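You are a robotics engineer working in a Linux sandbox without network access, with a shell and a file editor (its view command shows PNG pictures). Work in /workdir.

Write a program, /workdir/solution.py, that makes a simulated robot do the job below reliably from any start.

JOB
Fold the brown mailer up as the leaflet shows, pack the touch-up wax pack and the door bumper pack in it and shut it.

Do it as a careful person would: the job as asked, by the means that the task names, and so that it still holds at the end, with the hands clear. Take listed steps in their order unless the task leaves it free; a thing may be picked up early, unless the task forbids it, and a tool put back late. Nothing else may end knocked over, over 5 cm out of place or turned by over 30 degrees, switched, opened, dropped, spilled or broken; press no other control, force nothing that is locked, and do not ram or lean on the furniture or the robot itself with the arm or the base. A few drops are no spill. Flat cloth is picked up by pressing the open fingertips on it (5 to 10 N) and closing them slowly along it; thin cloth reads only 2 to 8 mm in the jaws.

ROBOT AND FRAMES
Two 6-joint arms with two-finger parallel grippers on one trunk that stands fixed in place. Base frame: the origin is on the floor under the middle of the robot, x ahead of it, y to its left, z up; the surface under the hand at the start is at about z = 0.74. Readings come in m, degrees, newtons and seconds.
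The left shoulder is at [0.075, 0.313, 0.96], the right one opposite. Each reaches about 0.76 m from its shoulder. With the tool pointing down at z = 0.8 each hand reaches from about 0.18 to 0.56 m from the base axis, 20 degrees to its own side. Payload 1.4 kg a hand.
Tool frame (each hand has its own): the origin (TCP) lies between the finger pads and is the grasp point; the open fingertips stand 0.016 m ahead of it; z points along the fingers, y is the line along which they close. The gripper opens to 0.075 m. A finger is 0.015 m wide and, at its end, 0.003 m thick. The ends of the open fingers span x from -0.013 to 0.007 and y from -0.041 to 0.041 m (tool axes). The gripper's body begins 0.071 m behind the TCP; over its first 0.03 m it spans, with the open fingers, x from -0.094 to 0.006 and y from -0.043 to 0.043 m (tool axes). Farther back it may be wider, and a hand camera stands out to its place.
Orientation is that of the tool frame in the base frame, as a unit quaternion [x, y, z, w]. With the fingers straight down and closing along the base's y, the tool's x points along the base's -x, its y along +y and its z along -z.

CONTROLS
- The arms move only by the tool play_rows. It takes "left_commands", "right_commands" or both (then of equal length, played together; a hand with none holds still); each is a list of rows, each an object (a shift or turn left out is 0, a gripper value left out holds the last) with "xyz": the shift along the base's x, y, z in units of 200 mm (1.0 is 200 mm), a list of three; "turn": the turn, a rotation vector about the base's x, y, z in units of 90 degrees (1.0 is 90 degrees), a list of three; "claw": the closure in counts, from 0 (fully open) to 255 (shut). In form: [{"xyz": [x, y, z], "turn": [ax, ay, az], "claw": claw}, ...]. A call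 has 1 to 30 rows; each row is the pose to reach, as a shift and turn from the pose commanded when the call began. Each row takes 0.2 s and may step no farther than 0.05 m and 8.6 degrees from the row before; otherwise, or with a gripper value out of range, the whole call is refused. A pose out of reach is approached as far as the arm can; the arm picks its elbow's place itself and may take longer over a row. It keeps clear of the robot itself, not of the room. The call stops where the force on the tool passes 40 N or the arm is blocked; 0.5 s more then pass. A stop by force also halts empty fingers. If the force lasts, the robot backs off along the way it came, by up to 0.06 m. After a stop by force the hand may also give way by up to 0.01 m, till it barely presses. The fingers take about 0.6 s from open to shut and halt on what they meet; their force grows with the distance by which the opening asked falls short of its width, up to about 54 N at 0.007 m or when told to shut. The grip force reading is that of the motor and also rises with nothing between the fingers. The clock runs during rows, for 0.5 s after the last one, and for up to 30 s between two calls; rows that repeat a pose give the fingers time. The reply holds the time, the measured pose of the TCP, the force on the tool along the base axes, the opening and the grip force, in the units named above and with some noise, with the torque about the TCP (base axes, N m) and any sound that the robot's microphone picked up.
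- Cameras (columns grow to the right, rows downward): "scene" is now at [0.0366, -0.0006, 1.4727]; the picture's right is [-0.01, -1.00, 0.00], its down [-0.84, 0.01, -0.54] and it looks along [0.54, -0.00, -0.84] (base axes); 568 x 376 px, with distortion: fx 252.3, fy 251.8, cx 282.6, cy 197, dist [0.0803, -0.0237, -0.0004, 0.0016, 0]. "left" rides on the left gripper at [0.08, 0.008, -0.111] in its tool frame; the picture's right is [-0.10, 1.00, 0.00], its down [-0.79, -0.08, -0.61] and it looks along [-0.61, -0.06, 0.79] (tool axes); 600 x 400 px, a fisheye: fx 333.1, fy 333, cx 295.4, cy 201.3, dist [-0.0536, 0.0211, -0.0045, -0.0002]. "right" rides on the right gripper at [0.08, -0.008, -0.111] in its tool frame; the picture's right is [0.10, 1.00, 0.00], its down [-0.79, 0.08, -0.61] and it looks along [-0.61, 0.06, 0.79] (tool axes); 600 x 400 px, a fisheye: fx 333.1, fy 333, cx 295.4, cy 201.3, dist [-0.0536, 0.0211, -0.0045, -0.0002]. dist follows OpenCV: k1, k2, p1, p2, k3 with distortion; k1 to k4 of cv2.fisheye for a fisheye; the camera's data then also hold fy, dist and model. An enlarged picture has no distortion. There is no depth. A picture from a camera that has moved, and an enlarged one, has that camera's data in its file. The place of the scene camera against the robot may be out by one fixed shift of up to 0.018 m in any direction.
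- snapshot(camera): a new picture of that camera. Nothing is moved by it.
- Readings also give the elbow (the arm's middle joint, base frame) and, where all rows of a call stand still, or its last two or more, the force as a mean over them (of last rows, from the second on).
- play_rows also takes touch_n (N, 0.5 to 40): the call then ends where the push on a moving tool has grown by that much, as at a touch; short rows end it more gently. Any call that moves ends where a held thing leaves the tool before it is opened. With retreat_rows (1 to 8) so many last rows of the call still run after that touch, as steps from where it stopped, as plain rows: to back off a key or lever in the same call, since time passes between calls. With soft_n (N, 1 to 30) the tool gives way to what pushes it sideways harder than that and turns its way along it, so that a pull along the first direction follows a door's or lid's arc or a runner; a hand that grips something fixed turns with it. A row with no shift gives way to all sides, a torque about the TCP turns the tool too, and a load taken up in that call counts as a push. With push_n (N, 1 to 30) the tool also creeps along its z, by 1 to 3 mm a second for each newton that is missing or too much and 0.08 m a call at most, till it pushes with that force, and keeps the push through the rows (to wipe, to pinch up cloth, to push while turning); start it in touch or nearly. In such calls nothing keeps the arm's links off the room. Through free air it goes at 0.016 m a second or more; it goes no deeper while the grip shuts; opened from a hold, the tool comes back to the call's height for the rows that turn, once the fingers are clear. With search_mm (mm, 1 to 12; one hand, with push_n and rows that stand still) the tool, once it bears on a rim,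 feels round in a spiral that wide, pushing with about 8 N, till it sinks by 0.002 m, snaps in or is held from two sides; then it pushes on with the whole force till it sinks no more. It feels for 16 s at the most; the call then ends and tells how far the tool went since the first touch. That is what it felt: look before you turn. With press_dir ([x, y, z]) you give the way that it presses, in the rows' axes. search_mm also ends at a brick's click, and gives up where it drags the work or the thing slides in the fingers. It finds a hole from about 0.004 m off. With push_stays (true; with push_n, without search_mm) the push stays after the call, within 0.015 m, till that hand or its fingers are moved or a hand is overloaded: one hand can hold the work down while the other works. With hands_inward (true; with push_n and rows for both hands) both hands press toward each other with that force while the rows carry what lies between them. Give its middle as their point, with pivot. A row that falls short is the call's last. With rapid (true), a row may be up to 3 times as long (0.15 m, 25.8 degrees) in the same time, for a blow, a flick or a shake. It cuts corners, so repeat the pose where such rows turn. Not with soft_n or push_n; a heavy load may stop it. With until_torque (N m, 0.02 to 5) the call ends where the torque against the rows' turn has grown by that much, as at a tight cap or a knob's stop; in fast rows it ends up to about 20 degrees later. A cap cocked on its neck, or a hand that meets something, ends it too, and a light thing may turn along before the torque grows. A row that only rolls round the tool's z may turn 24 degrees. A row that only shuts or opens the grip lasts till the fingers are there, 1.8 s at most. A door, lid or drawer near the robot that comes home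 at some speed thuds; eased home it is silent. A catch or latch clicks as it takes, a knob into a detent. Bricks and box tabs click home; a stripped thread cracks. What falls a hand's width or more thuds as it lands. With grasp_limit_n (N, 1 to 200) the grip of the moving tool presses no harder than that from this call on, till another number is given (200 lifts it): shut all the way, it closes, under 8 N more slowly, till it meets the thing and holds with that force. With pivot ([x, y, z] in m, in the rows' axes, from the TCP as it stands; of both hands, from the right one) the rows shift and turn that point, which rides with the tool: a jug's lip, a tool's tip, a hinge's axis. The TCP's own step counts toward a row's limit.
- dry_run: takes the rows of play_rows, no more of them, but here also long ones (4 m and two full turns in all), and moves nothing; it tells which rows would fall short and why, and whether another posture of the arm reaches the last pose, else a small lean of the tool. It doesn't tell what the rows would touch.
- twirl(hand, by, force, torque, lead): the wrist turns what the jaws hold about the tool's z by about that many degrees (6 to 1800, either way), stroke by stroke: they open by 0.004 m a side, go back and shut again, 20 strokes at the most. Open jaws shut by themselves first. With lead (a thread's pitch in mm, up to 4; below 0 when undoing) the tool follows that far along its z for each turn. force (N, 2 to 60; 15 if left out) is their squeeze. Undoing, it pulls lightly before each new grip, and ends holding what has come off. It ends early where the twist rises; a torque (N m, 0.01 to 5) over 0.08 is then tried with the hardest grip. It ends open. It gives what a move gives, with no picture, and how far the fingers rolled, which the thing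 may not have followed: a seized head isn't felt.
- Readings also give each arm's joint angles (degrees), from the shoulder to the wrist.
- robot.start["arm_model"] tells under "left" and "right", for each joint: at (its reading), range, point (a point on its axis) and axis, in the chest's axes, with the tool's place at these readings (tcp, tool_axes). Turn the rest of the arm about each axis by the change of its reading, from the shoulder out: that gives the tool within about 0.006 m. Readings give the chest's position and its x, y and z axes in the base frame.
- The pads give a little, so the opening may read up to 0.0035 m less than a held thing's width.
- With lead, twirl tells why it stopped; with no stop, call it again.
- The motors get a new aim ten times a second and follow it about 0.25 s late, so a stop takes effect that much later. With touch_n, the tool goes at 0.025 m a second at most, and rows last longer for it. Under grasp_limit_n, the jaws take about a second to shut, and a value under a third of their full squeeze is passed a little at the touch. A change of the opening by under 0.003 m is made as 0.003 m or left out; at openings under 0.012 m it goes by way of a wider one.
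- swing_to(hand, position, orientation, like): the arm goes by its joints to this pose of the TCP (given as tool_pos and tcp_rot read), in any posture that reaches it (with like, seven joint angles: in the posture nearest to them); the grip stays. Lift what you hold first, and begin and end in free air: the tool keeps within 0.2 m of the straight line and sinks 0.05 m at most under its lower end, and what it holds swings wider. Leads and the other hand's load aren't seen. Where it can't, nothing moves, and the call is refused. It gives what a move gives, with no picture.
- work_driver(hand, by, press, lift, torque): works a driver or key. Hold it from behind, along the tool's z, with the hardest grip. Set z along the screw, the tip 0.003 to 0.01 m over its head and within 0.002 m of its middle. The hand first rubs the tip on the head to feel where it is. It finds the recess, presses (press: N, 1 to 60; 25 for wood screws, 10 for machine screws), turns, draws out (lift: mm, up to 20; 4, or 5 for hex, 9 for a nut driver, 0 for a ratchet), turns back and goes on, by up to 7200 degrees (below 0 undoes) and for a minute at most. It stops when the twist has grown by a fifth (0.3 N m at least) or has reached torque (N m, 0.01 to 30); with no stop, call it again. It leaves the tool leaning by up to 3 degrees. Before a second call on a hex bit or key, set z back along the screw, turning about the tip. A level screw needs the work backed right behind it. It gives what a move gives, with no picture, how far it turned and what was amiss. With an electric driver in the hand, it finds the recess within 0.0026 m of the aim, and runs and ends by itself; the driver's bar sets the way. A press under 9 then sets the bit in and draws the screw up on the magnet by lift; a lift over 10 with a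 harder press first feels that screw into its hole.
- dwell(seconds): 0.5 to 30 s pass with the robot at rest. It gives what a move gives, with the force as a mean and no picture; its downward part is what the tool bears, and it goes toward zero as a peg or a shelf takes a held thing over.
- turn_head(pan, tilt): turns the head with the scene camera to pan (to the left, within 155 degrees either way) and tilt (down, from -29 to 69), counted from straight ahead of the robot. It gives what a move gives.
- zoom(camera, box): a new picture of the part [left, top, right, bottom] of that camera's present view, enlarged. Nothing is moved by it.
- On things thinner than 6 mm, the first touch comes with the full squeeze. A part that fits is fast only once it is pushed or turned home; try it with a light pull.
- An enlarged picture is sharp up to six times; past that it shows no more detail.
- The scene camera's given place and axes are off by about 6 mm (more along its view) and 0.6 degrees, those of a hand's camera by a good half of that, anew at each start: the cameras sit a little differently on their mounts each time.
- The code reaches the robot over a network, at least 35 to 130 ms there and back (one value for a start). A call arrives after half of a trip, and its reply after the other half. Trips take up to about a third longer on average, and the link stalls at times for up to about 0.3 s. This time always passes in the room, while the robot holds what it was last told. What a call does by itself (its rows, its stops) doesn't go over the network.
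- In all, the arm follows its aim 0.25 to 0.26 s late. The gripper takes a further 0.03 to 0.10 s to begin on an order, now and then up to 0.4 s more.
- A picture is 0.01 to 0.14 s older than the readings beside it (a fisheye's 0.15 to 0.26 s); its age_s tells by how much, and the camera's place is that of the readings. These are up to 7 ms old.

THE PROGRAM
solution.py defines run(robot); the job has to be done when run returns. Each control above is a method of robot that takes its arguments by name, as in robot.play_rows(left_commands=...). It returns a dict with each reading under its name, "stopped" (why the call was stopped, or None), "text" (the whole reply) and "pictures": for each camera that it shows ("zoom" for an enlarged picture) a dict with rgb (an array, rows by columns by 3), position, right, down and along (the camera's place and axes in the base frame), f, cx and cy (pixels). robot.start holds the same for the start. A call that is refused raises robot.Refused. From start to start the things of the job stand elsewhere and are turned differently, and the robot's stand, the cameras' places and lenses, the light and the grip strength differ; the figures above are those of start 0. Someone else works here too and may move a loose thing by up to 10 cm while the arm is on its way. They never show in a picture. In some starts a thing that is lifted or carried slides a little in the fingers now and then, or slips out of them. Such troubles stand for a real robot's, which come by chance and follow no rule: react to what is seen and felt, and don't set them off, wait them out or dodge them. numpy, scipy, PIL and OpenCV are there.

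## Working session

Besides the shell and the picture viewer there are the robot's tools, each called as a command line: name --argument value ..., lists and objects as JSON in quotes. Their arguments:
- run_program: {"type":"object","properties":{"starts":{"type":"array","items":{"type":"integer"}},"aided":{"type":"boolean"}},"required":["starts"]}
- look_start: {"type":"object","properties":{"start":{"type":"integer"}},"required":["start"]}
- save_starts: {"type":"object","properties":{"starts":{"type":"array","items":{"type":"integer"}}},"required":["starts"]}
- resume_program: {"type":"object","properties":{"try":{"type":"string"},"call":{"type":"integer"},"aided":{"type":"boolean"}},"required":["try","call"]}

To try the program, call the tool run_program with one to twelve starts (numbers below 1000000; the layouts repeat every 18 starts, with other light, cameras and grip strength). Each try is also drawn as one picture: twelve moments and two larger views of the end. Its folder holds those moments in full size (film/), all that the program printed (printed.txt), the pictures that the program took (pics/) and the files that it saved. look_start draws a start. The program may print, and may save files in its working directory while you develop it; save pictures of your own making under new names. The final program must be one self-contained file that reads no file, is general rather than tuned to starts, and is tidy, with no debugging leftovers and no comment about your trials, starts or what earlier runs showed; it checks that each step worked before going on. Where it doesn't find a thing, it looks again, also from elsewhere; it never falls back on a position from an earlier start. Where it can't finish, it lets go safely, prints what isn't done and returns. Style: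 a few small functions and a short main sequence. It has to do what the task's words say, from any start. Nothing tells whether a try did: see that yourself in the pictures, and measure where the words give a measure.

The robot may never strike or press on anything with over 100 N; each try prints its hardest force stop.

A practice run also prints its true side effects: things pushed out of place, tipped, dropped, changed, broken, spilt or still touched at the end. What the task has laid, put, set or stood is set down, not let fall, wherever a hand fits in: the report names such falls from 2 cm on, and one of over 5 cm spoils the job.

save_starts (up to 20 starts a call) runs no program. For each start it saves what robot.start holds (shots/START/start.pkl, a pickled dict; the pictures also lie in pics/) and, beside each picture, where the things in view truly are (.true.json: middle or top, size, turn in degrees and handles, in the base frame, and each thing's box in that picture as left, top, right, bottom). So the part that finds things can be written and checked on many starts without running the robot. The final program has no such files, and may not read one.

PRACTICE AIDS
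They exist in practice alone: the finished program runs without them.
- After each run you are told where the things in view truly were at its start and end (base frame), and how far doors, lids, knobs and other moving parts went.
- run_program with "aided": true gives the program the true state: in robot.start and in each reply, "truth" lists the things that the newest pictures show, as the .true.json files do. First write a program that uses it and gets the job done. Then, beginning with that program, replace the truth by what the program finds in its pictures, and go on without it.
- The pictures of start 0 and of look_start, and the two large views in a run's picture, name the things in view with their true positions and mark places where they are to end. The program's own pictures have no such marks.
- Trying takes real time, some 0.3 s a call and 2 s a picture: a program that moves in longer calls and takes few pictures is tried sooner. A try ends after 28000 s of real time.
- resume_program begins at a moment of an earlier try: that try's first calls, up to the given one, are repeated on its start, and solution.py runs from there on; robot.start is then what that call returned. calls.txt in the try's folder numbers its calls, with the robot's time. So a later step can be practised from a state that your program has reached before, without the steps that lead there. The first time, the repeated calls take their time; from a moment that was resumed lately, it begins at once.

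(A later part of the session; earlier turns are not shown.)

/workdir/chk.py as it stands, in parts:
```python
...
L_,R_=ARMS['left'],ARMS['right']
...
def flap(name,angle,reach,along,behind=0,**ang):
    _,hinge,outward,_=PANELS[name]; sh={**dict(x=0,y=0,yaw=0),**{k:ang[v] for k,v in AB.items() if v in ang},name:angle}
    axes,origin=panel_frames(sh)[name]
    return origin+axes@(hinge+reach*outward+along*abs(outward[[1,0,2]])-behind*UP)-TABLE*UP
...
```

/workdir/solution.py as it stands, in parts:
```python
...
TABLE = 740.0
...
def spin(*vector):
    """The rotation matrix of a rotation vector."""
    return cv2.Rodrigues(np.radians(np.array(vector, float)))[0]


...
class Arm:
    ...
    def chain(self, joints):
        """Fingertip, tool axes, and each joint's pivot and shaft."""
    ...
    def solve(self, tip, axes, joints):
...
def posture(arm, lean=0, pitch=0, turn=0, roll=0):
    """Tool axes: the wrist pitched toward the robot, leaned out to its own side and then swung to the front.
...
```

```bash
cd /workdir; cat src/e_steps.py src/f_fold.py
```

```text
# ---------------------------------------------------------------- moving and holding the mailer

def on_table(shape, point):
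    return spin(0, 0, shape["yaw"]) @ point + (shape["x"], shape["y"], TABLE)


def sliding_spots(rig, target):
    """A spot on the card for each hand: far apart, and in easy reach before and after the slide."""
    def strain(arm, spot):
        places = [on_table(shape, spot) for shape in (rig.shape, target)]
        return max(max(0, 280 - x, np.hypot(x - 75, arm.sign * y - 305) - 500, -arm.sign * y) for x, y, _ in places)
    spots = [(0, 195), (0, 125), (30, 125)] + [(-88, 118), (88, 118), (185, 108)] * (rig.shape.get("back wall", 0) < 10)
    pairs = [(np.array([*a, CARD]), np.array([b[0], -b[1], CARD])) for a in spots for b in spots]
    best = max(pairs, key=lambda pair: np.linalg.norm(pair[0] - pair[1]) - 5 * sum(map(strain, rig.arms, pair)))
    return dict(zip(rig.arms, best))


def slide(rig, **target):
    """Presses a fingertip on either side of the mailer and slides it to the target x, y and yaw."""
    start, target = rig.shape, {**rig.shape, **target}
    stages = [{name: start[name] + part * (target[name] - start[name]) for name in ("x", "y", "yaw")}
              for part in np.linspace(0, 1, 7)]
    routes = {}
    for arm, spot in sliding_spots(rig, target).items():
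        tips, axes = [on_table(stage, spot) for stage in stages], posture(arm, 15, 0, -10)
        pulls = 4 * unit(np.gradient(tips, axis=0)) + (0, 0, -8)
        routes[arm] = [Goal(tips[0] + (0, 0, rise), axes, jaws=0) for rise in (70, 10)]
        routes[arm] += [Goal(tip, axes, pull) for tip, pull in zip(tips[:1] + tips, [np.array([0, 0, -8]), *pulls])]
    rig.move({arm: route[:1] for arm, route in routes.items()})
    rig.move({arm: route[1:] for arm, route in routes.items()}, 7)
    rig.shape = target
    let_go(rig, *rig.arms)
    park(rig)


def let_go(rig, *arms, lift=90):
    """Eases the fingertips' push off where they stand, opens them if they pinch, and draws them back."""
    def route(arm):
        tip, axes, jaws = arm.true_pose()[0], arm.goal.axes, 30 * (arm.width > 1)
        return [Goal(tip, axes, -5 * UP), *[Goal(tip + 2 * UP, axes, jaws=jaws)] * 3, Goal(tip - lift * axes[:, 2], axes)]
    rig.move({arm: route(arm) for arm in arms}, 12)


def hold(rig, arm, spot, axes, force=(0, 0, -20)):
    """Presses the card to the table with a fingertip."""
    rig.move({arm: [rig.goal((*spot, 110), axes)]})
    rig.move({arm: [rig.goal((*spot, 12), axes), *(rig.goal((*spot, CARD), axes, push) for push in (0 * UP, -8 * UP, force))]}, 10)


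def on_flap(rig, name, angle, reach, along, behind=0):
    """In the mailer's frame: the point so far from a flap's crease, along it and behind it, with the flap at an angle."""
    _, hinge, outward, _ = PANELS[name]
    axes, origin = panel_frames({**rig.shape, name: angle, "x": 0, "y": 0, "yaw": 0})[name]
    return origin + axes @ (hinge + reach * outward + along * abs(outward[[1, 0, 2]]) - behind * UP) - TABLE * UP


def pad_goal(rig, point, axes, toward, force=(0, 0, 0), jaws=40):
    """A goal that puts one finger's end at a point, with the other finger toward the given side of it."""
    return rig.goal(point + axes[:, 1] * np.sign(axes[:, 1] @ toward) * jaws / 2, axes, force, abs(jaws))


def pry(rig, arm, name, width, along, axes, force, rise):
    """Lifts a flat flap's edge by the friction of a finger's pad till it stays ajar, then gets the pad under it."""
    inward, edge = -PANELS[name].outward, on_flap(rig, name, 0, width, along, CARD / 2)

    def pad(point, push=(0, 0, 0)):
        return pad_goal(rig, point, axes, inward, push)

    def missed():
        return (arm.true_pose()[0] - arm.goal.tip) @ spin(0, 0, rig.shape["yaw"])

    def landing(push):
        return [pad(edge - 9 * inward + 10 * UP), pad(edge - 9 * inward, -2.5 * UP), pad(edge, push * inward - 2.5 * UP)]

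    def lifted(angle):
        radial, rising = cos(angle) * inward - sin(angle) * UP, sin(angle) * inward + cos(angle) * UP
        return pad(edge + width * (inward - radial) + give * radial, force * (radial + min(0.5, angle / 30) * rising))
    rig.move({arm: [pad(edge - 12 * inward + 70 * UP)]})
    rig.move({arm: [pad(edge - 12 * inward + 12 * UP), pad(edge - 12 * inward - 4 * UP, -4 * UP)]}, 6)
    edge[2] += missed()[2] - 4
    log('pry', name, 'table', edge[2], missed())
    rig.move({arm: landing(force)}, 6)
    start, give = rig.place_of(arm), missed() @ inward
    log('  miss', missed())
    for arc in (3, 10, 20), (28,), (36,), (44,), (52,):
        rig.move({arm: [*map(lifted, arc)]}, 4)
        log('  ', arc[-1], rig.place_of(arm) - start)
        if rig.place_of(arm)[2] - start[2] > rise:
            break
    rig.call("dwell", seconds=4); show(rig, arm, 'pry')
    rig.move({arm: [pad(edge - 10 * inward + 20 * UP), *landing(2)]}, 6)
    show(rig, arm, 'bite')


def push_goal(rig, name, angle, reach, along, behind, axes, force, jaws=0):
    """A goal that pushes a flap shut: with the closed fingers, or with the pad of the trailing one if they are open."""
    point, beyond = (on_flap(rig, name, angle, reach, along, depth) for depth in (behind, behind - 1))
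    return pad_goal(rig, point, axes, -PANELS[name].outward, force * (beyond - point), jaws)


def rim_goal(rig, name, angle, width, along, axes, force, overlap=16):
    """A goal that pushes a flap shut with the pad of one open finger, which reaches so far past the flap's edge."""
    edge, face, beyond = (on_flap(rig, name, angle, width - back, along, depth) for back, depth in ((0, 1.5), (overlap, 1.5), (0, 0.5)))
    point = edge + overlap * axes[:, 2] if axes[:, 2] @ (beyond - edge) < 0 else face
    point[2] = max(point[2], 4)
    return pad_goal(rig, point, axes, -PANELS[name].outward, force * (beyond - edge), 26)


def push_along(rig, arm, route, force, most):
    """Follows goals whose forces are of unit size, pushing as hard as it takes; the holding hand braces against it."""
    holder, held = rig.other(arm), rig.other(arm).goal
    for goal in route:
        for _ in range(3):
            brace = held._replace(force=held.force - 0.6 * force * goal.force * (1, 1, 0))
            rig.move({arm: [goal._replace(force=force * goal.force)], holder: [brace]}, 8)
            lag, spare = (goal.tip - arm.true_pose()[0]) @ goal.force, most - force
            force = np.clip(force + lag / 4 + most / 20, 0, most)
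            show(rig, arm, 'f%.1f' % force)
            if lag < 5 or spare < 0.5:
                break
    return held


def overbend(rig, arm, route, force, most):
    """Follows a route that folds a flap well past square, waits for the crease to take a set, and eases back."""
    held = push_along(rig, arm, route, force, most)
    rig.call("dwell", seconds=8); peek(rig, 'bent', (0, 0, 50), 220)
    back = [goal._replace(force=0 * UP) for goal in route[-2:len(route) // 3:-1]]
    rig.move({arm: back, rig.other(arm): [held]}, 10)


def draw_back(rig, arm, distance=80):
    """Draws the fingers back along their length."""
    rig.move({arm: [arm.goal._replace(tip=arm.goal.tip - distance * arm.goal.axes[:, 2], force=0 * UP)]}, 15)


def enter(rig, arm, goal, distance=80):
    """Brings the fingers to a goal along their length."""
    rig.move({arm: [goal._replace(tip=goal.tip - distance * goal.axes[:, 2], force=0 * UP)]})
    rig.move({arm: [goal]}, 12)


def hold_floor(rig, arm):
    hold(rig, arm, (-20, arm.sign * 33), posture(arm, 14, 8), -18 * UP)


def wall_grip(rig, arm, height, press=0, jaws=0):
    """A goal with the fingers on either side of a side wall."""
    return rig.goal((0, arm.sign * 90, height), posture(arm, 0, 33), press * np.array([0.2, 0, -1]), jaws)


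def hold_wall(rig, arm):
    enter(rig, arm, wall_grip(rig, arm, 30, jaws=35))
    rig.move({arm: [wall_grip(rig, arm, 30, press) for press in (0, 0, 0, 0, 0, 16)]}, 8, grasp_limit_n=40)


def hold_side_flap(rig, arm, u):
    hold(rig, arm, (u, arm.sign * 138), posture(arm, 39, -4), -18 * UP)


# ---------------------------------------------------------------- folding the box

def lift_lid(rig):
    """Takes the flat lid by its right wing and lifts it till the back wall stays ajar."""
    left, right, wing = *rig.arms, "right lid wing"

    def grip(angle, jaws=0, force=0):
        rig.shape["back wall"] = angle
        axes = spin(0, -angle, 0) @ posture(right, 38, 15 - 0.55 * angle)
        return rig.goal(on_flap(rig, wing, 52, 24, 172), axes, force * np.array([-sin(angle), 0, cos(angle)]), jaws)
    hold(rig, left, (175, 55), posture(left, 10, 15), (0, -2, -17))
    pry(rig, right, wing, 53.4, 190, posture(right, 10, 20), 7, 23)
    arc = [push_goal(rig, wing, angle, reach, along, CARD / 2, posture(right, lean, 18), 2.5, 40)
           for angle, reach, along, lean in ((5, 45, 190, 10), (20, 45, 190, 10), (35, 42, 188, 14), (50, 36, 182, 24))]
    rig.move({right: [*arc, grip(0, 12), *[grip(0)] * 4]}, 6, grasp_limit_n=15); show(rig, right, 'pinch'); peek(rig, 'pinch', (90, -60, 50), 170)
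    let_go(rig, left)
    hold(rig, left, (-35, 62), posture(left, 38, roll=90), -13 * UP)
    rig.move({right: [grip(angle, 0, 2) for angle in range(12, 97, 12)]}, 8)
    rig.call("dwell", seconds=5); show(rig, right, 'lifted'); peek(rig, 'lifted', (90, -60, 50), 170)
    rig.move({right: [grip(80), grip(65), grip(58), grip(58, 30)]}, 8, grasp_limit_n=200)
    draw_back(rig, right)
    let_go(rig, left)


def bend_back_wall(rig):
    """Gets behind the lid and pushes the back wall over."""
    left, right, ajar = *rig.arms, rig.shape["back wall"]

    def behind(angle, gap, lean, v=-52, force=1):
        return push_goal(rig, "back wall", angle, 102, v, gap, posture(right, lean, 4), force)
    hold_side_flap(rig, left, -15)
    beside = behind(ajar, 55, 55, -175, 0)
    rig.move({right: [beside._replace(tip=beside.tip + (0, -20, 60)), beside]})
    rig.move({right: [behind(ajar, 55, 55, force=0)]}, 15); show(rig, right, 'under'); peek(rig, 'under', (90, -60, 50), 170)
    route = [behind(*stage) for stage in ((52, 28, 55), (70, 15, 55), (90, 7, 52), (110, 4, 45), (125, 3, 40), (135, 3, 35), (144, 3, 30))
             if stage[0] > ajar]
    overbend(rig, right, route, 1, 3)
    rig.move({right: [behind(70, 20, 55, force=0)]}, 10)
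    draw_back(rig, right)
    let_go(rig, left)


def crack_front_wall(rig):
    """Holds the front wall flat and tips the rest up by the left wing, till the crease between them stays ajar."""
    left, right, wing = *rig.arms, "left lid wing"
    crease, back = on_flap(rig, "front wall", 0, 0, 0), rig.shape["back wall"]

    def grip(tilt, jaws=0, force=0):
        rig.shape["back wall"] = back - 0.36 * tilt
        tipped, arm = spin(0, -tilt, 0), on_flap(rig, wing, 0, 26, 182) - crease
        axes = tipped @ spin(0, 90 - rig.shape["back wall"], 0) @ posture(left, 48, roll=90)
        return rig.goal(crease + tipped @ arm, axes, force * tipped @ unit(np.cross(arm, (0, 1, 0))), jaws)
    hold(rig, right, (-90, -25), posture(right, 44, 0, 30, 115), -15 * UP)
    enter(rig, left, grip(0, 55))
    rig.move({left: [grip(0)] * 5}, grasp_limit_n=15); show(rig, left, 'pinch'); peek(rig, 'pinch', (0, 0, 80), 220)
    rig.move({left: [grip(tilt, 0, 1.5) for tilt in range(10, 51, 10)]}, 8)
    rig.call("dwell", seconds=6); show(rig, left, 'tipped'); peek(rig, 'tipped', (0, 0, 80), 220)
    rig.move({left: [grip(38), grip(27)]}, 8)
    let_go(rig, right)
    draw_back(rig, right, 60); peek(rig, 'free', (0, 0, 80), 220)
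    rig.move({left: [grip(15), grip(0), grip(0, 40)]}, 8, grasp_limit_n=200)
    draw_back(rig, left)


def bend_front_wall(rig):
    left, right, ajar = *rig.arms, rig.shape["front wall"]

    def behind(angle, force=1):
        return rim_goal(rig, "front wall", angle, 62.4, 20, posture(right, -33 + angle / 12, 37, -90), force)
    hold(rig, left, (22, 64), posture(left, 45, 0, 3, 92), -22 * UP)
    under = behind(ajar - 4, 0)
    rig.move({right: [under._replace(tip=under.tip + (-12, 0, 80))]})
    rig.move({right: [under._replace(tip=under.tip + (-12, 0, 0)), under]}, 10)
    overbend(rig, right, [behind(angle) for angle in range(35, 146, 11) if angle > ajar], 2, 8)
    draw_back(rig, right)
    let_go(rig, left)


def fold_ears(rig, arm):
    """Folds the ears on an arm's side in, while the other arm holds the side flap across from them."""
    hold_side_flap(rig, rig.other(arm), -8)
    for end, along, axes in ("back", 72, posture(arm, 52, 0, 25, 130)), ("front", -71, posture(arm, 47, roll=90)):
        ear = f"{arm.side} {end} ear"
        if rig.shape.get(ear, 0) < 76:
            route = [push_goal(rig, ear, angle, 42, along, 4, axes, 1)
                     for angle in np.r_[np.linspace(rig.shape.get(ear, 0) - 20, 70, 5), 90, 110, 130, 146]]
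            enter(rig, arm, route[0]._replace(force=0 * UP), 60)
            overbend(rig, arm, route[1:], 0.5, 3)
            draw_back(rig, arm)
    let_go(rig, rig.other(arm))


def side_panels(arm):
    return [f"{arm.side} {part}" for part in ("outer wall", "wall top", "inner wall")]


def raise_side(rig, arm):
    """Pries the end of a side flap up and lifts it till the outer wall stays half up."""
    outer, top, inner = side_panels(arm)

    def rim(raised, curled, lean):
        rig.shape.update({outer: raised, top: curled / 2})
        return rim_goal(rig, inner, curled / 2, 60.6, 0, posture(arm, lean, 10), 1)
    (hold_floor if arm is rig.right else hold_wall)(rig, rig.other(arm))
    pry(rig, arm, top, 67.4, 0, posture(arm, 10, 10), 5, 38); peek(rig, 'pried', (0, arm.sign * 120, 30), 170)
    overbend(rig, arm, [rim(*stage) for stage in ((3, 22, 20), (15, 28, 30), (30, 33, 30), (45, 37, 30), (60, 40, 30), (75, 42, 30))], 1, 4)
    draw_back(rig, arm)
    let_go(rig, rig.other(arm))


def press_ears(rig, arm):
    """Presses both ears on an arm's side down by their top edges, which stands the front and back walls upright."""
    def on_ears(rise, force, **walls):
        rig.shape.update(walls)
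        ears = [(f"{arm.side} {end} ear", along) for end, along in (("front", -108.5), ("back", 108.5))]
        front, back = (on_flap(rig, ear, rig.shape[ear], 40, along) for ear, along in ears)
        slant = np.degrees(np.arctan2(back[1] - front[1], back[0] - front[0]))
        tip = (front + back) / 2 + (0, -8 * arm.sign, rise)
        return rig.goal(tip, spin(0, 0, np.clip(slant, -5, 5)) @ posture(arm, 25, 0, 0, -90), -force * UP, back[0] - front[0] - 3)
    rig.move({arm: [on_ears(70, 0)]})
    rig.move({arm: [on_ears(12, 0), on_ears(0, 3)]}, 8)
    rig.move({arm: [on_ears(0, 12, **{"front wall": 90, "back wall": 90})]}, 4)


def click_tabs(rig, arm, squeeze):
    """Pinches the double wall lightly and slides down it, which drags the tabs into their slots."""
    jaws = arm.goal.jaws
    for _ in range(3):
        show(rig, arm, 'pinch %.1f g%.1f' % (jaws, arm.squeeze))
        if abs(arm.squeeze - squeeze) > 2:
            jaws += (arm.squeeze - squeeze) / 9
            rig.move({arm: [arm.goal._replace(jaws=jaws)] * 4})
    for press in range(10, 23, 2):
        if not rig.clicks and rig.place_of(arm)[2] > 10:
            rig.move({arm: [wall_grip(rig, arm, rig.place_of(arm)[2], press, None)] * 3}, 8); show(rig, arm, 'slide %d' % press)


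def roll_side(rig, arm):
    """Rolls the inner wall over with one finger while the other backs the outer wall."""
    outer, top, inner = side_panels(arm)
    holder, raised, curled = rig.other(arm), rig.shape[outer], rig.shape.get(top, 0) + rig.shape.get(inner, 0)

    def behind(raised, curled, lean, jaws=60, reach=41, gap=3.5, force=1):
        rig.shape.update({outer: raised, top: curled / 2})
        return push_goal(rig, inner, curled / 2, reach, 0, gap, posture(arm, lean, 33), force, -jaws)
    (hold_floor if arm is rig.right else hold_wall)(rig, holder)
    enter(rig, arm, behind(raised, curled, 35, gap=18, force=0), 60)
    stages = (55, 35, 35), (70, 45, 32), (82, 56, 29), (88, 70, 26), (89, 86, 23)
    push_along(rig, arm, [behind(*stage) for stage in stages if stage[0] > raised], 1.5, 6); peek(rig, 'level', (0, arm.sign * 40, 60), 150)
    if arm is rig.right:
        let_go(rig, holder)
        press_ears(rig, holder); peek(rig, 'ears', (0, arm.sign * 40, 60), 150)
    route = [behind(90, curled, lean, jaws, 38, 2, 3) for curled, lean, jaws in ((100, 20, 52), (120, 10, 46), (140, 0, 37))]
    rig.move({arm: [goal._replace(force=goal.force * UP) for goal in route]}, 4, grasp_limit_n=200)
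    rig.clicks = 0
    for squeeze in 11, 11, 9, 13:
        rig.move({arm: [behind(90, 156, -11, 32, 36, 2, 0)]}, 4); show(rig, arm, 'leaning g%.0f' % arm.squeeze); peek(rig, '', (0, arm.sign * 40, 60), 150)
        rig.move({arm: [behind(90, 170, -6, 17, 35, 2, 0), *[wall_grip(rig, arm, 32, 0, 7.5)] * 4]}, 2); show(rig, arm, 'upright g%.0f' % arm.squeeze); peek(rig, '', (0, arm.sign * 40, 60), 150)
        if arm.width < 11.5:
            click_tabs(rig, arm, squeeze); peek(rig, '', (0, arm.sign * 40, 60), 150)
        let_go(rig, arm, lift=10)
        if rig.clicks:
            break
    draw_back(rig, arm, 100)
    let_go(rig, holder)
```

```bash
cd /workdir; cat chk.py; cat t_q.py; cat fake.py; cat src/g_pack.py; grep -n "def fold_tuck" -A16 runs/062_start11/solution.py; grep -n "def fold_wing" -A12 runs/061_start11/solution.py;  grep -n "def hold_tuck" -A12 runs/061_start11/solution.py
```

```text
"""design aid: clearance of the gripper to the panels"""
from core import *
import pickle
ZS=[16,8,-8,-11,-31,-43,-49,-52,-57]; XS=[-5,-12,-25,-28,-45,-60,-80,-92,-92]; TS=[2.3,3.5,6,7,15,20,23,24,24]
def cloud(w):
    P=[];L=[]
    for z in np.r_[np.arange(16,-10,-2.),np.arange(-10,-72,-4.)]:
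        x0=np.interp(-z,-np.array(ZS),XS); t=np.interp(-z,-np.array(ZS),TS)
        for s in (1,-1):
            for x in np.linspace(x0,6.5,int((6.5-x0)/3)+2):
                for y in np.linspace(0,t,int(t/3)+2):
                    if y in(0,t) or x in(x0,6.5) or z==16: P.append((x,s*(w/2+y),z)); L.append(('tip' if z>6 else 'fin')+('' if w<5 else '+-'[s<0]))
    def box(x0,x1,y0,y1,z0,z1,l):
        for x in np.linspace(x0,x1,int((x1-x0)/5)+2):
            for y in np.linspace(y0,y1,int((y1-y0)/5)+2):
                for z in np.linspace(z0,z1,int((z1-z0)/5)+2):
                    if x in(x0,x1) or y in(y0,y1) or z in(z0,z1): P.append((x,y,z)); L.append(l)
    box(-94,6,-43,43,-88,-71,'rail'); box(-74,-14,-30,30,-150,-88,'wrist'); box(-14,95,-16,16,-125,-101,'cam')
    return np.array(P)-(0,0,16),np.array(L)
CL={}
def slab(P,outline):
    a=outline; b=np.roll(a,-1,0); d=P[:,None,:2]-a; e=b-a; f=np.clip((d*e).sum(-1)/(e*e).sum(-1),0,1)
    dist=np.linalg.norm(d-f[...,None]*e,axis=-1).min(1); c=e[:,0]*d[...,1]-e[:,1]*d[...,0]
    dist[(c>=0).all(1)|(c<=0).all(1)]=0
    return np.hypot(dist,np.maximum(abs(P[:,2])-1.4,0))
ck=pickle.load(open('runs/011_start15/ck_cal.pkl','rb')); ARMS={}
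for st in ck['arms']:
    A=Arm.__new__(Arm); A.__dict__.update(st); A.offsets=np.zeros(6); ARMS[A.side]=A
L_,R_=ARMS['left'],ARMS['right']
AB={'front wall':'F','back wall':'B','left front ear':'lfe','right front ear':'rfe','left back ear':'lbe','right back ear':'rbe','left outer wall':'lo','left wall top':'lt','left inner wall':'li','right outer wall':'ro','right wall top':'rt','right inner wall':'ri','lid':'L','left lid wing':'lw','right lid wing':'rw','tuck flap':'T','floor':'floor'}
def tube(a,b,r):
    d=unit(b-a); e=unit(np.cross(d,(.3,.5,.8))); f=np.cross(d,e); n=int(np.linalg.norm(b-a)/8)+2
    ring=np.array([cos(t)*e+sin(t)*f for t in range(0,360,15)])
    return np.vstack([p+r*ring for p in np.linspace(a,b,n)]+[p+r*k*ring for p in (a,b) for k in (.3,.65)])
def body(arm,tip,R,w,x,y):
    if w not in CL: CL[w]=cloud(w)
    C,Lb=CL[w]; o=np.array([x,y,0.]); T=np.array(tip,float)+(x,y,TABLE)
    q=arm.solve(T,R,arm.home); t,RR,Pv,S=arm.chain(q); Pv=Pv-o
    parts=[(C@R.T+T-o,Lb)]
    for l,P in ('m5',tube(Pv[4]-70*S[4],Pv[4]+58*S[4],32)),('m4',tube(Pv[3]-38*S[3],Pv[3]+38*S[3],35)),('fore',tube(Pv[3],Pv[2],33)): parts.append((P,np.full(len(P),l)))
    return np.vstack([p for p,_ in parts]),np.concatenate([l for _,l in parts]),q,np.linalg.norm(t-T)
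def check(tag,arm,tip,R,w=0,x=385,y=0,near=8,other=None,f=(0,0,0),**ang):
    shape=dict(x=0,y=0,yaw=0,**{k:ang[v] for k,v in AB.items() if v in ang})
    P,Lb,q,miss=body(arm,tip,R,w,x,y); out=[]
    for n,(ax,o) in panel_frames(shape).items():
        d=slab((P-o)@ax,PANELS[n].outline)
        s=' '.join('%s%.0f'%(l,d[Lb==l].min()) for l in sorted(set(Lb[d<near])))
        if s: out.append(AB[n]+':'+s)
    if other:
        from scipy.spatial import cKDTree
        Q,Lq,_,_=body(*other,x,y); d,k=cKDTree(Q).query(P); i=d.argmin(); out.append('OTHER %s-%s %.0f'%(Lb[i],Lq[k[i]],d[i]))
    arm.aim=q; arm.drift=np.zeros(6); g=Goal(np.array(tip,float)+(x,y,TABLE),R,np.array(f,float)); c=arm.lead(g); cam=c.tip+c.axes@(95,0,-131)
    if cam[0]<200 and 760<cam[2]<890: out.append('STAND cam x%.0f z%.0f'%(cam[0],cam[2]))
    if np.linalg.norm(c.tip-g.tip)>100: out.append('LEAD %.0f %.0f'%(np.linalg.norm(c.tip-g.tip),np.linalg.norm(turn_between(R,c.axes))))
    big=~np.char.startswith(Lb,'tip')&~np.char.startswith(Lb,'fin'); low=P[big,2].min()-TABLE
    m=np.minimum(q-arm.limits[:,0],arm.limits[:,1]-q); m[2]=q[2]-40
    print('%-10s'%tag,np.round(tip).astype(int),'| '+', '.join(out),'| low %.0f j%d %.0f'%(low,m.argmin()+1,m.min()),'MISS %.0f'%miss if miss>.5 else '')
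def flap(name,angle,reach,along,behind=0,**ang):
    _,hinge,outward,_=PANELS[name]; sh={**dict(x=0,y=0,yaw=0),**{k:ang[v] for k,v in AB.items() if v in ang},name:angle}
    axes,origin=panel_frames(sh)[name]
    return origin+axes@(hinge+reach*outward+along*abs(outward[[1,0,2]])-behind*UP)-TABLE*UP
def clear(arm,tip,R,w=0,x=385,y=0,skip=(),**ang):
    """smallest clearance (and to what), penetration proxy of skipped panels"""
    shape=dict(x=0,y=0,yaw=0,**{k:ang[v] for k,v in AB.items() if v in ang})
    P,Lb,q,miss=body(arm,tip,R,w,x,y); P=P[::2]; Lb=Lb[::2]; best=(99,'')
    for n,(ax,o) in panel_frames(shape).items():
        if AB[n] in skip: continue
        loc=(P-o)@ax; k=abs(loc[:,2])<best[0]+2
        if k.any():
            d=slab(loc[k],PANELS[n].outline)
            if d.min()<best[0]: best=(d.min(),AB[n]+':'+Lb[k][d.argmin()])
    m=np.minimum(q-arm.limits[:,0],arm.limits[:,1]-q); m[2]=q[2]-40
    if m.min()<best[0]: best=(m.min(),'j%d'%(m.argmin()+1))
    if miss>.5: best=(-99,'miss')
    return best
from fake import *
import core
core.go=lambda rig,arm,tag,*g,pace=6,**k:(rig.move({arm:list(g)},pace))
box=dict(front_wall=89,back_wall=89,xs=(375,395),yaws=(-7,7))
test(fold_tuck,**box)
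test(fold_wing,'left',tuck_flap=66,**box)
test(shut_lid,'right',tuck_flap=64,**box)
from chk import *
box=dict(F=89,B=89,lo=90,lt=80,li=100,ro=90,rt=80,ri=100,lfe=90,rfe=90,lbe=90,rbe=90,rw=26)
H=(L_,flap('left lid wing',0,-14,165,**box),posture(L_,66,0,0,90),0)
for T in 0,40,110: check('hold',*H[:3],3,x=420,near=12,T=T,**box)
for T in -20,20,70,110: check('T%d'%T,R_,flap('tuck flap',T,42,30,4,**box),posture(R_,56,0,0,90),0,x=420,near=12,other=H,T=max(T,0),**box)
"""runs the steps on a kinematic stand-in and reports joint, stand and lead margins"""
import core, pickle, traceback, sys
from core import *
for n in 'show','log','peek','hpeek': setattr(core,n,lambda *a,**k:None)
ck=pickle.load(open('runs/034_start11/ck_cal.pkl','rb'))
class Fake(Rig):
    def __init__(s,**shape):
        s.arms=[]
        for st in ck['arms']:
            A=Arm.__new__(Arm); A.__dict__.update(st); A.goal=Goal(*st['goal']); A.command=Goal(*st['command']); A.offsets=np.zeros(6); s.arms.append(A)
        s.arms=s.left,s.right=tuple(s.arms); s.shape=shape; s.seen={}
    def call(s,name,**k): return dict(stopped=None,text='')
    def move(s,routes,pace=30,**o):
        paths=in_step({a:[a.goal,*r] for a,r in routes.items()},pace,min(5.5,pace/2))
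        where='/'.join('%s:%d'%(f.name,f.lineno) for f in traceback.extract_stack()[:-1] if 'core' in f.filename)
        for a,p in paths.items():
            for g in p:
                c=a.lead(g); q=a.aim+a.torques(a.aim,g.force)[1]/STIFFNESS; a.joints=a.aim; a.width=g.jaws or 0
                m=np.minimum(q-a.limits[:,0],a.limits[:,1]-q); m[2]=a.aim[2]-35; cam=c.tip+c.axes@(95,0,-131)
                bad={'j%d'%(m.argmin()+1):m.min()-6,'miss':1-np.linalg.norm(a.true_pose()[0]-g.tip),'lead':125-np.linalg.norm(c.tip-g.tip)}
                if 770<cam[2]<880: bad['stand']=cam[0]-175
                for k,v in bad.items():
                    if v<0: key=(where,a.side[0],k); s.seen[key]=min(s.seen.get(key,0),v)
        return dict(stopped=None,text='')
def test(f,*args,xs=(375,),yaws=(0,),**shape):
    for x in xs:
      for yaw in yaws:
        r=Fake(**{**dict(x=x,y=0,yaw=yaw),**{k.replace('_',' '):v for k,v in shape.items()}}); park(r)
        f(r,*[getattr(r,a) if a in('left','right') else a for a in args]); park(r)
        print(f.__name__,args,x,yaw,'; '.join('%s %s %s %.0f'%(*k,v) for k,v in r.seen.items()) or 'ok')


# ---------------------------------------------------------------- the packs

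Pack = namedtuple("Pack", "name length width green")
Place = namedtuple("Place", "middle yaw")
PACKS = Pack("touch-up wax pack", 110, 45, True), Pack("door bumper pack", 85, 52, False)
PACK_HEIGHT = 18.0


def fit_pack(pack, cells, eye, level):
    """The place at which a pack lying on that level casts the outline of these cells, and the misfit."""
    ways = np.array([(cos(angle), sin(angle)) for angle in range(0, 360, 10)])
    extents, fits = (cells @ ways.T).max(0), []
    middle = np.array([*(cells.max(0) + cells.min(0)) / 2, TABLE + level + PACK_HEIGHT / 2])
    box = (np.mgrid[:2, :2, :2].reshape(3, 8).T - 0.5) * (pack.length, pack.width, PACK_HEIGHT)
    for yaw in range(0, 180, 2):
        rays = middle + box @ spin(0, 0, yaw).T - eye
        outline = (eye + rays * (middle[2] - eye[2]) / rays[:, 2:])[:, :2]
        shift, misfit = np.linalg.lstsq(ways, extents - (outline @ ways.T).max(0), rcond=None)[:2]
        fits.append((np.sqrt(misfit[0] / len(ways)), Place(middle + (*shift, 0), yaw)))
    return min(fits, key=lambda fit: fit[0])


def pack_in(view, pack, level=0):
    """Where a picture shows the pack, known by its colour and size; None if it doesn't."""
    colours, shown = top_view(view, level + PACK_HEIGHT / 2)
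    red, green, blue = np.moveaxis(colours, -1, 0)
    tinted = shown & (np.maximum(green, blue) - red > 0.2) & ((green > blue) == pack.green)
    count, blobs = cv2.connectedComponents(cv2.dilate(np.uint8(tinted), np.ones((5, 5))))
    patches = [np.argwhere(tinted & (blobs == blob)) * TABLE_CELL + TABLE_CORNER for blob in range(1, count)]
    fits = [fit_pack(pack, cells, view.camera.origin, level) for cells in patches if len(cells) > 60]
    log('  pack_in', pack.name, [(fit[0], fit[1].middle, fit[1].yaw) for fit in fits])
    return min((fit for fit in fits if fit[0] < 6), key=lambda fit: fit[0], default=(0, None))[1]


def hand_view(rig, arm):
    view = View(rig.call("snapshot", camera=arm.side)["pictures"][arm.side])
    tip, axes = arm.true_pose()
    view.camera = Camera(tip + axes @ arm.mount.origin, axes @ arm.mount.axes)
    return view


def find_pack(rig, pack):
    """Looks for a pack on either half of the table, then with the hands' cameras."""
    for sign in 1, -1:
        place = pack_in(scene_view(rig, [(x, sign * y, TABLE) for x in (270, 700) for y in (-60, 540)], 0), pack)
        if place:
            return place
    for arm in rig.arms:
        for x in 330, 460:
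            rig.move({arm: [Goal(np.array([x, arm.sign * 380, 900.0]), DOWN, jaws=OPEN)]})
            place = pack_in(hand_view(rig, arm), pack)
            if place:
                return place
        park(rig, arm)
    raise Trouble(f"the {pack.name} is not to be seen")


def grasp_axes(arm, place):
    """Tool axes that close across a pack, tilted along it no more than the reach asks for; and that tilt."""
    for tilt in range(0, 45, 5):
        for roll in sorted((-arm.sign * place.yaw + turns * 180 for turns in (-1, 0, 1)), key=lambda roll: abs(roll - 25))[:2]:
            axes = posture(arm, roll=roll)
            axes = axes @ spin(0, tilt * np.sign(axes[:, 0] @ (place.middle - arm.pivots[1])), 0)
            if arm.reaches(place.middle, axes):
                return axes, axes.T @ posture(arm, roll=roll)
    raise Trouble("a pack lies out of reach")


def pick_pack(rig, arm, pack, place):
    """Takes a pack across its width; returns its axes in the hand."""
    for _ in range(4):
        axes, grip = grasp_axes(arm, place)
        rig.move({arm: [Goal(place.middle - 75 * axes[:, 2], axes, jaws=OPEN)]})
        expected, place = place, pack_in(hand_view(rig, arm), pack)
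        if not place:
            raise Trouble(f"the {pack.name} is no longer there")
        if np.linalg.norm(place.middle - expected.middle) < 25 and abs(sin(place.yaw - expected.yaw)) < 0.3:
            break
    axes, grip = grasp_axes(arm, place)
    rig.move({arm: [Goal(place.middle + rise * UP, axes, -push * UP) for rise, push in ((30, 0), (0, 0), (-13, 3))]}, 8)
    show(rig, arm, 'table')
    rig.move({arm: [Goal(arm.goal.tip * (1, 1, 0) + (arm.true_pose()[0][2] + 6) * UP, axes)] * 3}, 8)
    rig.move({arm: [arm.goal._replace(jaws=0)] * 6}, grasp_limit_n=12); show(rig, arm, 'closed')
    rig.move({arm: [arm.goal._replace(tip=arm.goal.tip + 25 * UP)]}, 10); show(rig, arm, 'lifted')
    check_held(arm, pack)
    return grip


def check_held(arm, pack):
    if abs(arm.width - pack.width + 1) > 6:
        raise Trouble(f"the {pack.name} is not in the fingers")


def release_pack(rig, arm, pack):
    rig.move({arm: [arm.goal._replace(force=0 * UP, jaws=pack.width + 8)] * 4}, grasp_limit_n=200)


def put_in_box(rig, arm, pack, level):
    """Lowers the pack between the lid and the front wall onto that level."""
    def inside(u, v, height, pitch, press=0, jaws=None):
        return rig.goal((u, arm.sign * v, height), posture(arm, 0, pitch, 0, 90), -press * UP, jaws)
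    rig.move({arm: [inside(-5, 260, 60, 16), inside(-5, 200, 100, 16), inside(-5, 8, 100, 16)]}, 20); show(rig, arm, 'over')
    check_held(arm, pack); peek(rig, 'over', (0, 0, 60), 170)
    rig.move({arm: [inside(0, 8, 62, 15), inside(6, 8, level + 28, 12), inside(9, 8, level + 12, 10), inside(9, 8, level + 9, 10, 2)]}, 6)
    show(rig, arm, 'down'); peek(rig, 'down', (0, 0, 60), 170)
    release_pack(rig, arm, pack); show(rig, arm, 'open')
    rig.move({arm: [inside(5, 8, level + 35, 12), inside(-3, 8, 100, 16)]}, 8)
    rig.move({arm: [inside(-10, 200, 150, 16)]})


def pack_one(rig, pack, level):
    place = find_pack(rig, pack)
    arm = rig.left if place.middle[1] > rig.shape["y"] else rig.right
    pick_pack(rig, arm, pack, place)
    put_in_box(rig, arm, pack, level)
1129:def fold_tuck(rig, arm):
1130-    hold_tuck(rig, arm)
1131-    rig.move({arm: [tuck_grip(rig, arm, angle, 5) for angle in range(13, 79, 13)]}, 8)
1132-    rig.call("dwell", seconds=6); show(rig, arm, 'tuck bent'); peek(rig, 'tuck', (30, 0, 120), 200)
1133-    rig.move({arm: [tuck_grip(rig, arm, angle, 3) for angle in (60, 45)]}, 8)
1134-    let_go(rig, arm)
1135-
1136-
1137-def shut_lid(rig, arm):
1138-    """Takes the corner of lid and tuck flap between the fingers, and steers the flap in behind the front wall."""
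1139-    def astride(lid, tuck, pitch, press, jaws=None):
1140-        rig.shape["lid"] = lid
1141-        front, backward = on_flap(rig, "tuck flap", tuck, 36, 0, CARD / 2), np.array([cos(pitch), 0, sin(pitch)])
1142-        on_lid, within = (on_flap(rig, "lid", lid, 60, 0, depth) for depth in (CARD / 2, CARD / 2 - 1))
1143-        width = (on_lid - front) @ (within - on_lid) / (backward @ (within - on_lid))
1144-        return pad_goal(rig, front, pitched(pitch), backward, -press * UP, jaws or width)
1145-
1118:def fold_wing(rig, arm):
1119-    wing, holder = f"{arm.side} lid wing", rig.other(arm)
1120-    hold_tuck(rig, holder)
1121-    route = [push_goal(rig, wing, angle, 42, 185, 4, posture(arm, 55, 0, 10, 110), 1)
1122-             for angle in np.r_[np.linspace(rig.shape.get(wing, 0) - 20, 70, 5), 90, 110, 130, 145]]
1123-    enter(rig, arm, route[0]._replace(force=0 * UP), 60)
1124-    overbend(rig, arm, route[1:], 0.5, 4)
1125-    draw_back(rig, arm)
1126-    let_go(rig, holder)
1127-
1128-
1129-def fold_tuck(rig, arm):
1130-    hold_tuck(rig, arm)
1111:def hold_tuck(rig, arm):
1112-    enter(rig, arm, tuck_grip(rig, arm, jaws=45), 100)
1113-    rig.move({arm: [tuck_grip(rig, arm)] * 6}, grasp_limit_n=30)
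1114-    rig.move({arm: [tuck_grip(rig, arm, 0, 7)]}, 8)
1115-    show(rig, arm, 'tuck held')
1116-
1117-
1118-def fold_wing(rig, arm):
1119-    wing, holder = f"{arm.side} lid wing", rig.other(arm)
1120-    hold_tuck(rig, holder)
1121-    route = [push_goal(rig, wing, angle, 42, 185, 4, posture(arm, 55, 0, 10, 110), 1)
1122-             for angle in np.r_[np.linspace(rig.shape.get(wing, 0) - 20, 70, 5), 90, 110, 130, 145]]
1123-    enter(rig, arm, route[0]._replace(force=0 * UP), 60)
```

```bash
cd /workdir; grep -n "def tuck_grip" -A8 runs/062_start11/solution.py; cat > t_r.py <<'E'
from chk import *
print(R_.limits, R_.home)
box=dict(F=89,B=89,lo=90,lt=80,li=100,ro=90,rt=80,ri=100,lfe=90,rfe=90,lbe=90,rbe=90,rw=90,lw=90)
res=[]
for x in (350,380,410,440):
 for y in (-40,0,40,80):
  for yaw in (0,-15,-30,-45):
   for lean in (45,55,65):
    for roll in (90,-90):
     Y=spin(0,0,yaw); q=R_.home; m=[]
     for T in range(0,141,10):
        R=Y@spin(0,-T,0)@posture(R_,lean,0,0,roll); t=Y@flap('tuck flap',T,25,-28,**box)+(x,y,TABLE)
        q=R_.solve(t,R,q); mm=np.minimum(q-R_.limits[:,0],R_.limits[:,1]-q); mm[2]=q[2]-42
        if np.linalg.norm(R_.chain(q)[0]-t)>1: mm[:]=-99
        m.append((mm.min(),mm.argmin()+1))
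     a=min(m[:12]); b=min(m)
     res.append((a[0],b[0],x,y,yaw,lean,roll,a[1],b[1]))
res.sort(reverse=True)
for yaw in (0,-15,-30,-45):
  for lean in (45,55,65):
    for r in [r for r in res if r[4]==yaw and r[5]==lean][:2]: print(np.round(r).astype(int))
E
python3 t_r.py
```

```text
1105:def tuck_grip(rig, arm, angle=0, press=0, jaws=0):
1106-    """A goal with the fingers on either side of the tuck flap, bent to an angle."""
1107-    tip = on_flap(rig, "tuck flap", angle, 25, arm.sign * 20)
1108-    return rig.goal(tip, spin(0, -angle, 0) @ posture(arm, 42, 0, 0, 90), -press * UP, jaws)
1109-
1110-
1111-def hold_tuck(rig, arm):
1112-    enter(rig, arm, tuck_grip(rig, arm, jaws=45), 80); show(rig, arm, 'entered')
1113-    rig.move({arm: [tuck_grip(rig, arm)] * 6}, grasp_limit_n=30)
[[-148.  173.]
 [ -88.  118.]
 [   2.  175.]
 [ -88.   88.]
 [   2.  178.]
 [-118.  118.]] [-44.29   4.23  99.2   76.06  90.64 -44.  ]
[-16 -36 440  80   0  45 -90   4   4]
[-20 -35 440  80   0  45  90   4   4]
[-10 -29 440  80   0  55 -90   4   4]
[-14 -34 440  40   0  55 -90   4   4]
[ -7 -25 440  40   0  65 -90   6   4]
[-10 -31 440   0   0  65 -90   4   4]
[-20 -36 440  80 -15  45  90   4   4]
[-22 -41 440  80 -15  45 -90   6   4]
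[-19 -34 440  80 -15  55  90   4   4]
[-21 -38 440  40 -15  55 -90   6   4]
[-16 -29 440  80 -15  65  90   4   4]
[-19 -37 440 -40 -15  65 -90   4   4]
[-19 -37 440  80 -30  45  90   4   4]
[-23 -42 410  80 -30  45  90   4   4]
[-18 -35 440  80 -30  55  90   4   4]
[-22 -40 410  80 -30  55  90   4   4]
[-16 -31 440  80 -30  65  90   4   4]
[-20 -36 410  80 -30  65  90   4   4]
[-20 -39 440  80 -45  45  90   4   4]
[-25 -44 410  80 -45  45  90   4   4]
[-16 -36 440  80 -45  55  90   4   4]
[-20 -41 410  80 -45  55  90   4   4]
[-14 -31 440  80 -45  65  90   4   4]
[-18 -36 410  80 -45  65  90   4   4]
```

```bash
cd /workdir; cat > t_r.py <<'E'
from chk import *
print(R_.pivots.round())
box=dict(F=89,B=89,lo=90,lt=80,li=100,ro=90,rt=80,ri=100,lfe=90,rfe=90,lbe=90,rbe=90,rw=90,lw=90)
def row(x,y,yaw,lean,roll,along=-28):
     Y=spin(0,0,yaw); q=R_.home; print(x,y,yaw,lean,roll)
     for T in range(0,141,20):
        R=Y@spin(0,-T,0)@posture(R_,lean,0,0,roll); t=Y@flap('tuck flap',T,25,along,**box)+(x,y,TABLE)
        q=R_.solve(t,R,q); print('  ',T,q.round(),round(np.linalg.norm(R_.chain(q)[0]-t)), R_.chain(q)[2][4].round())
row(400,0,0,45,90); row(420,60,-30,80,90,-55); row(420,60,-30,80,-90,-55); row(420,60,0,90,-90,-55)
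E
python3 t_r.py
```

```text
[[  60. -300.  919.]
 [  74. -314.  960.]
 [  88. -328. 1223.]
 [ 269. -504. 1225.]
 [ 297. -532. 1151.]
 [ 269. -505. 1115.]]
400 0 0 45 90
   0 [ 24.  31.  77.  50.  50. -58.] 0 [ 494. -111. 1113.]
   20 [ 27.  15. 104.  21.  59. -60.] 0 [ 424. -112. 1112.]
   40 [ 32.   7. 126.  -8.  69. -64.] 0 [ 361. -114. 1088.]
   60 [ 36.   9. 143. -41.  78. -72.] 0 [ 311. -117. 1043.]
   80 [ 39.  26. 152. -81.  83. -84.] 0 [ 281. -123.  985.]
   100 [  39.   52.  147. -116.   83.  -96.] 0 [ 274. -129.  921.]
   120 [  36.   72.  132. -135.   78. -108.] 0 [ 288. -134.  858.]
   140 [  32.   85.  111. -142.   69. -116.] 0 [ 321. -138.  804.]
420 60 -30 80 90
   0 [ 24.  14. 137. -49.  55.  -7.] 0 [ 366. -163. 1052.]
   20 [ 29.  13. 142. -54.  63. -25.] 0 [ 335. -146. 1046.]
   40 [ 34.  15. 147. -64.  71. -43.] 0 [ 307. -131. 1029.]
   60 [ 38.  22. 150. -77.  77. -62.] 0 [ 286. -121. 1003.]
   80 [ 41.  33. 151. -92.  81. -80.] 0 [ 274. -116.  971.]
   100 [  41.   45.  149. -106.   81. -100.] 0 [ 272. -118.  936.]
   120 [  38.   56.  144. -115.   77. -118.] 0 [ 280. -125.  903.]
   140 [  34.   64.  138. -120.   71. -137.] 0 [ 298. -137.  876.]
420 60 -30 80 -90
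   0 [ 23.  33. 143. -73.  53. 172.] 0 [ 359. -176.  965.]
   20 [ 23.  33. 143. -75.  57. 154.] 0 [ 354. -174.  965.]
   40 [ 24.  34. 144. -79.  61. 135.] 0 [ 349. -173.  963.]
   60 [ 24.  36. 144. -85.  63. 117.] 0 [ 344. -172.  960.]
   80 [ 25.  39. 144. -91.  64.  99.] 0 [ 340. -172.  956.]
   100 [ 25.  41. 144. -97.  64.  81.] 0 [ 338. -173.  951.]
   120 [  24.   44.  143. -102.   63.   63.] 0 [ 337. -175.  946.]
   140 [  24.   46.  142. -107.   61.   45.] 0 [ 337. -177.  942.]
420 60 0 90 -90
   0 [ 16.  55. 108. -73.  16. 180.] 0 [ 480. -177.  934.]
   20 [ 16.  55. 107. -72.  16. 160.] 0 [ 486. -177.  935.]
   40 [ 16.  55. 105. -71.  16. 140.] 0 [ 492. -177.  939.]
   60 [ 16.  55. 104. -69.  16. 120.] 0 [ 496. -177.  944.]
   80 [ 16.  54. 104. -68.  16. 100.] 0 [ 498. -177.  950.]
   100 [ 16.  53. 104. -67.  16.  80.] 0 [ 498. -177.  957.]
   120 [ 16.  51. 105. -67.  16.  60.] 0 [ 496. -177.  963.]
   140 [ 16.  50. 107. -67.  16.  40.] 0 [ 491. -177.  968.]
```

```bash
cd /workdir; cat > t_r.py <<'E'
from chk import *
box=dict(F=89,B=89,lo=90,lt=80,li=100,ro=90,rt=80,ri=100,lfe=90,rfe=90,lbe=90,rbe=90,rw=90,lw=90)
res=[]
for x in (380,410,440):
 for y in (0,40,80):
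  for yaw in (10,0,-10,-20):
   for lean in (75,85,95,105):
     roll=90
     Y=spin(0,0,yaw); q=np.array([20,40,120,-50,30,0.]); m=[]
     for T in range(0,141,10):
        R=Y@spin(0,-T,0)@posture(R_,lean,0,0,roll); t=Y@flap('tuck flap',T,25,-58,**box)+(x,y,TABLE)
        q=R_.solve(t,R,q); mm=np.minimum(q-R_.limits[:,0],R_.limits[:,1]-q); mm[2]=q[2]-42
        if np.linalg.norm(R_.chain(q)[0]-t)>1: mm[:]=-99
        m.append((mm.min(),mm.argmin()+1))
     a=min(m[:12]); b=min(m)
     res.append((a[0],b[0],x,y,yaw,lean,roll,a[1],b[1]))
res.sort(reverse=True)
for r in res[:25]: print(np.round(r).astype(int))
def row(x,y,yaw,lean,roll,along=-28):
     Y=spin(0,0,yaw); q=np.array([20,40,120,-50,30,0.]); print(x,y,yaw,lean,roll)
     for T in range(0,141,20):
        R=Y@spin(0,-T,0)@posture(R_,lean,0,0,roll); t=Y@flap('tuck flap',T,25,along,**box)+(x,y,TABLE)
        q=R_.solve(t,R,q); print('  ',T,q.round(),round(np.linalg.norm(R_.chain(q)[0]-t)), R_.chain(q)[2][4].round())
row(*res[0][2:7],-58)
E
python3 t_r.py
```

```text
[  5 -29 440  80 -10  95  90   6   6]
[  4  -6 440  80  10  85  90   4   4]
[  2 -34 410  80   0  95  90   4   6]
[  2 -35 440  80   0  95  90   6   6]
[  1 -31 440  40 -10  95  90   4   6]
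[  1 -29 410  80 -10  95  90   4   6]
[  0 -26 440  80 -20  95  90   4   6]
[  0 -13 440  80   0  85  90   4   6]
[ -1 -11 410  80  10  85  90   4   4]
[ -1 -33 380  80   0  95  90   4   6]
[ -3 -18 440  40  10  85  90   4   4]
[ -3 -27 440  40 -20  95  90   4   6]
[ -3 -31 410  40 -10  95  90   4   6]
[ -4 -42 440  40   0  95  90   4   6]
[ -4 -28 380  80 -10  95  90   4   6]
[ -4 -12 440  40   0  85  90   4   4]
[ -4 -35 440   0 -10  95  90   4   6]
[ -5 -29 440   0 -20  95  90   4   6]
[ -5 -26 410  80 -20  95  90   4   6]
[ -6 -14 410  80   0  85  90   4   6]
[ -6 -17 440  80 -10  85  90   4   6]
[ -6 -15 380  80  10  85  90   4   4]
[ -7 -40 410  40   0  95  90   4   6]
[ -7 -22 410  40  10  85  90   4   4]
[ -8 -30 380  40 -10  95  90   4   6]
440 80 -10 95 90
   0 [ 18.  42. 116. -78.  29.   9.] 0 [ 450. -172. 1005.]
   20 [ 19.  40. 120. -81.  28. -11.] 0 [ 433. -169. 1002.]
   40 [ 21.  40. 124. -82.  28. -33.] 0 [ 418. -166.  993.]
   60 [ 21.  41. 127. -83.  27. -55.] 0 [ 408. -164.  980.]
   80 [ 22.  43. 128. -83.  27. -78.] 0 [ 404. -162.  963.]
   100 [  22.   46.  127.  -81.   27. -102.] 0 [ 406. -161.  944.]
   120 [  21.   49.  125.  -79.   27. -125.] 0 [ 415. -161.  927.]
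   140 [  21.   52.  122.  -76.   28. -147.] 0 [ 428. -162.  912.]
```

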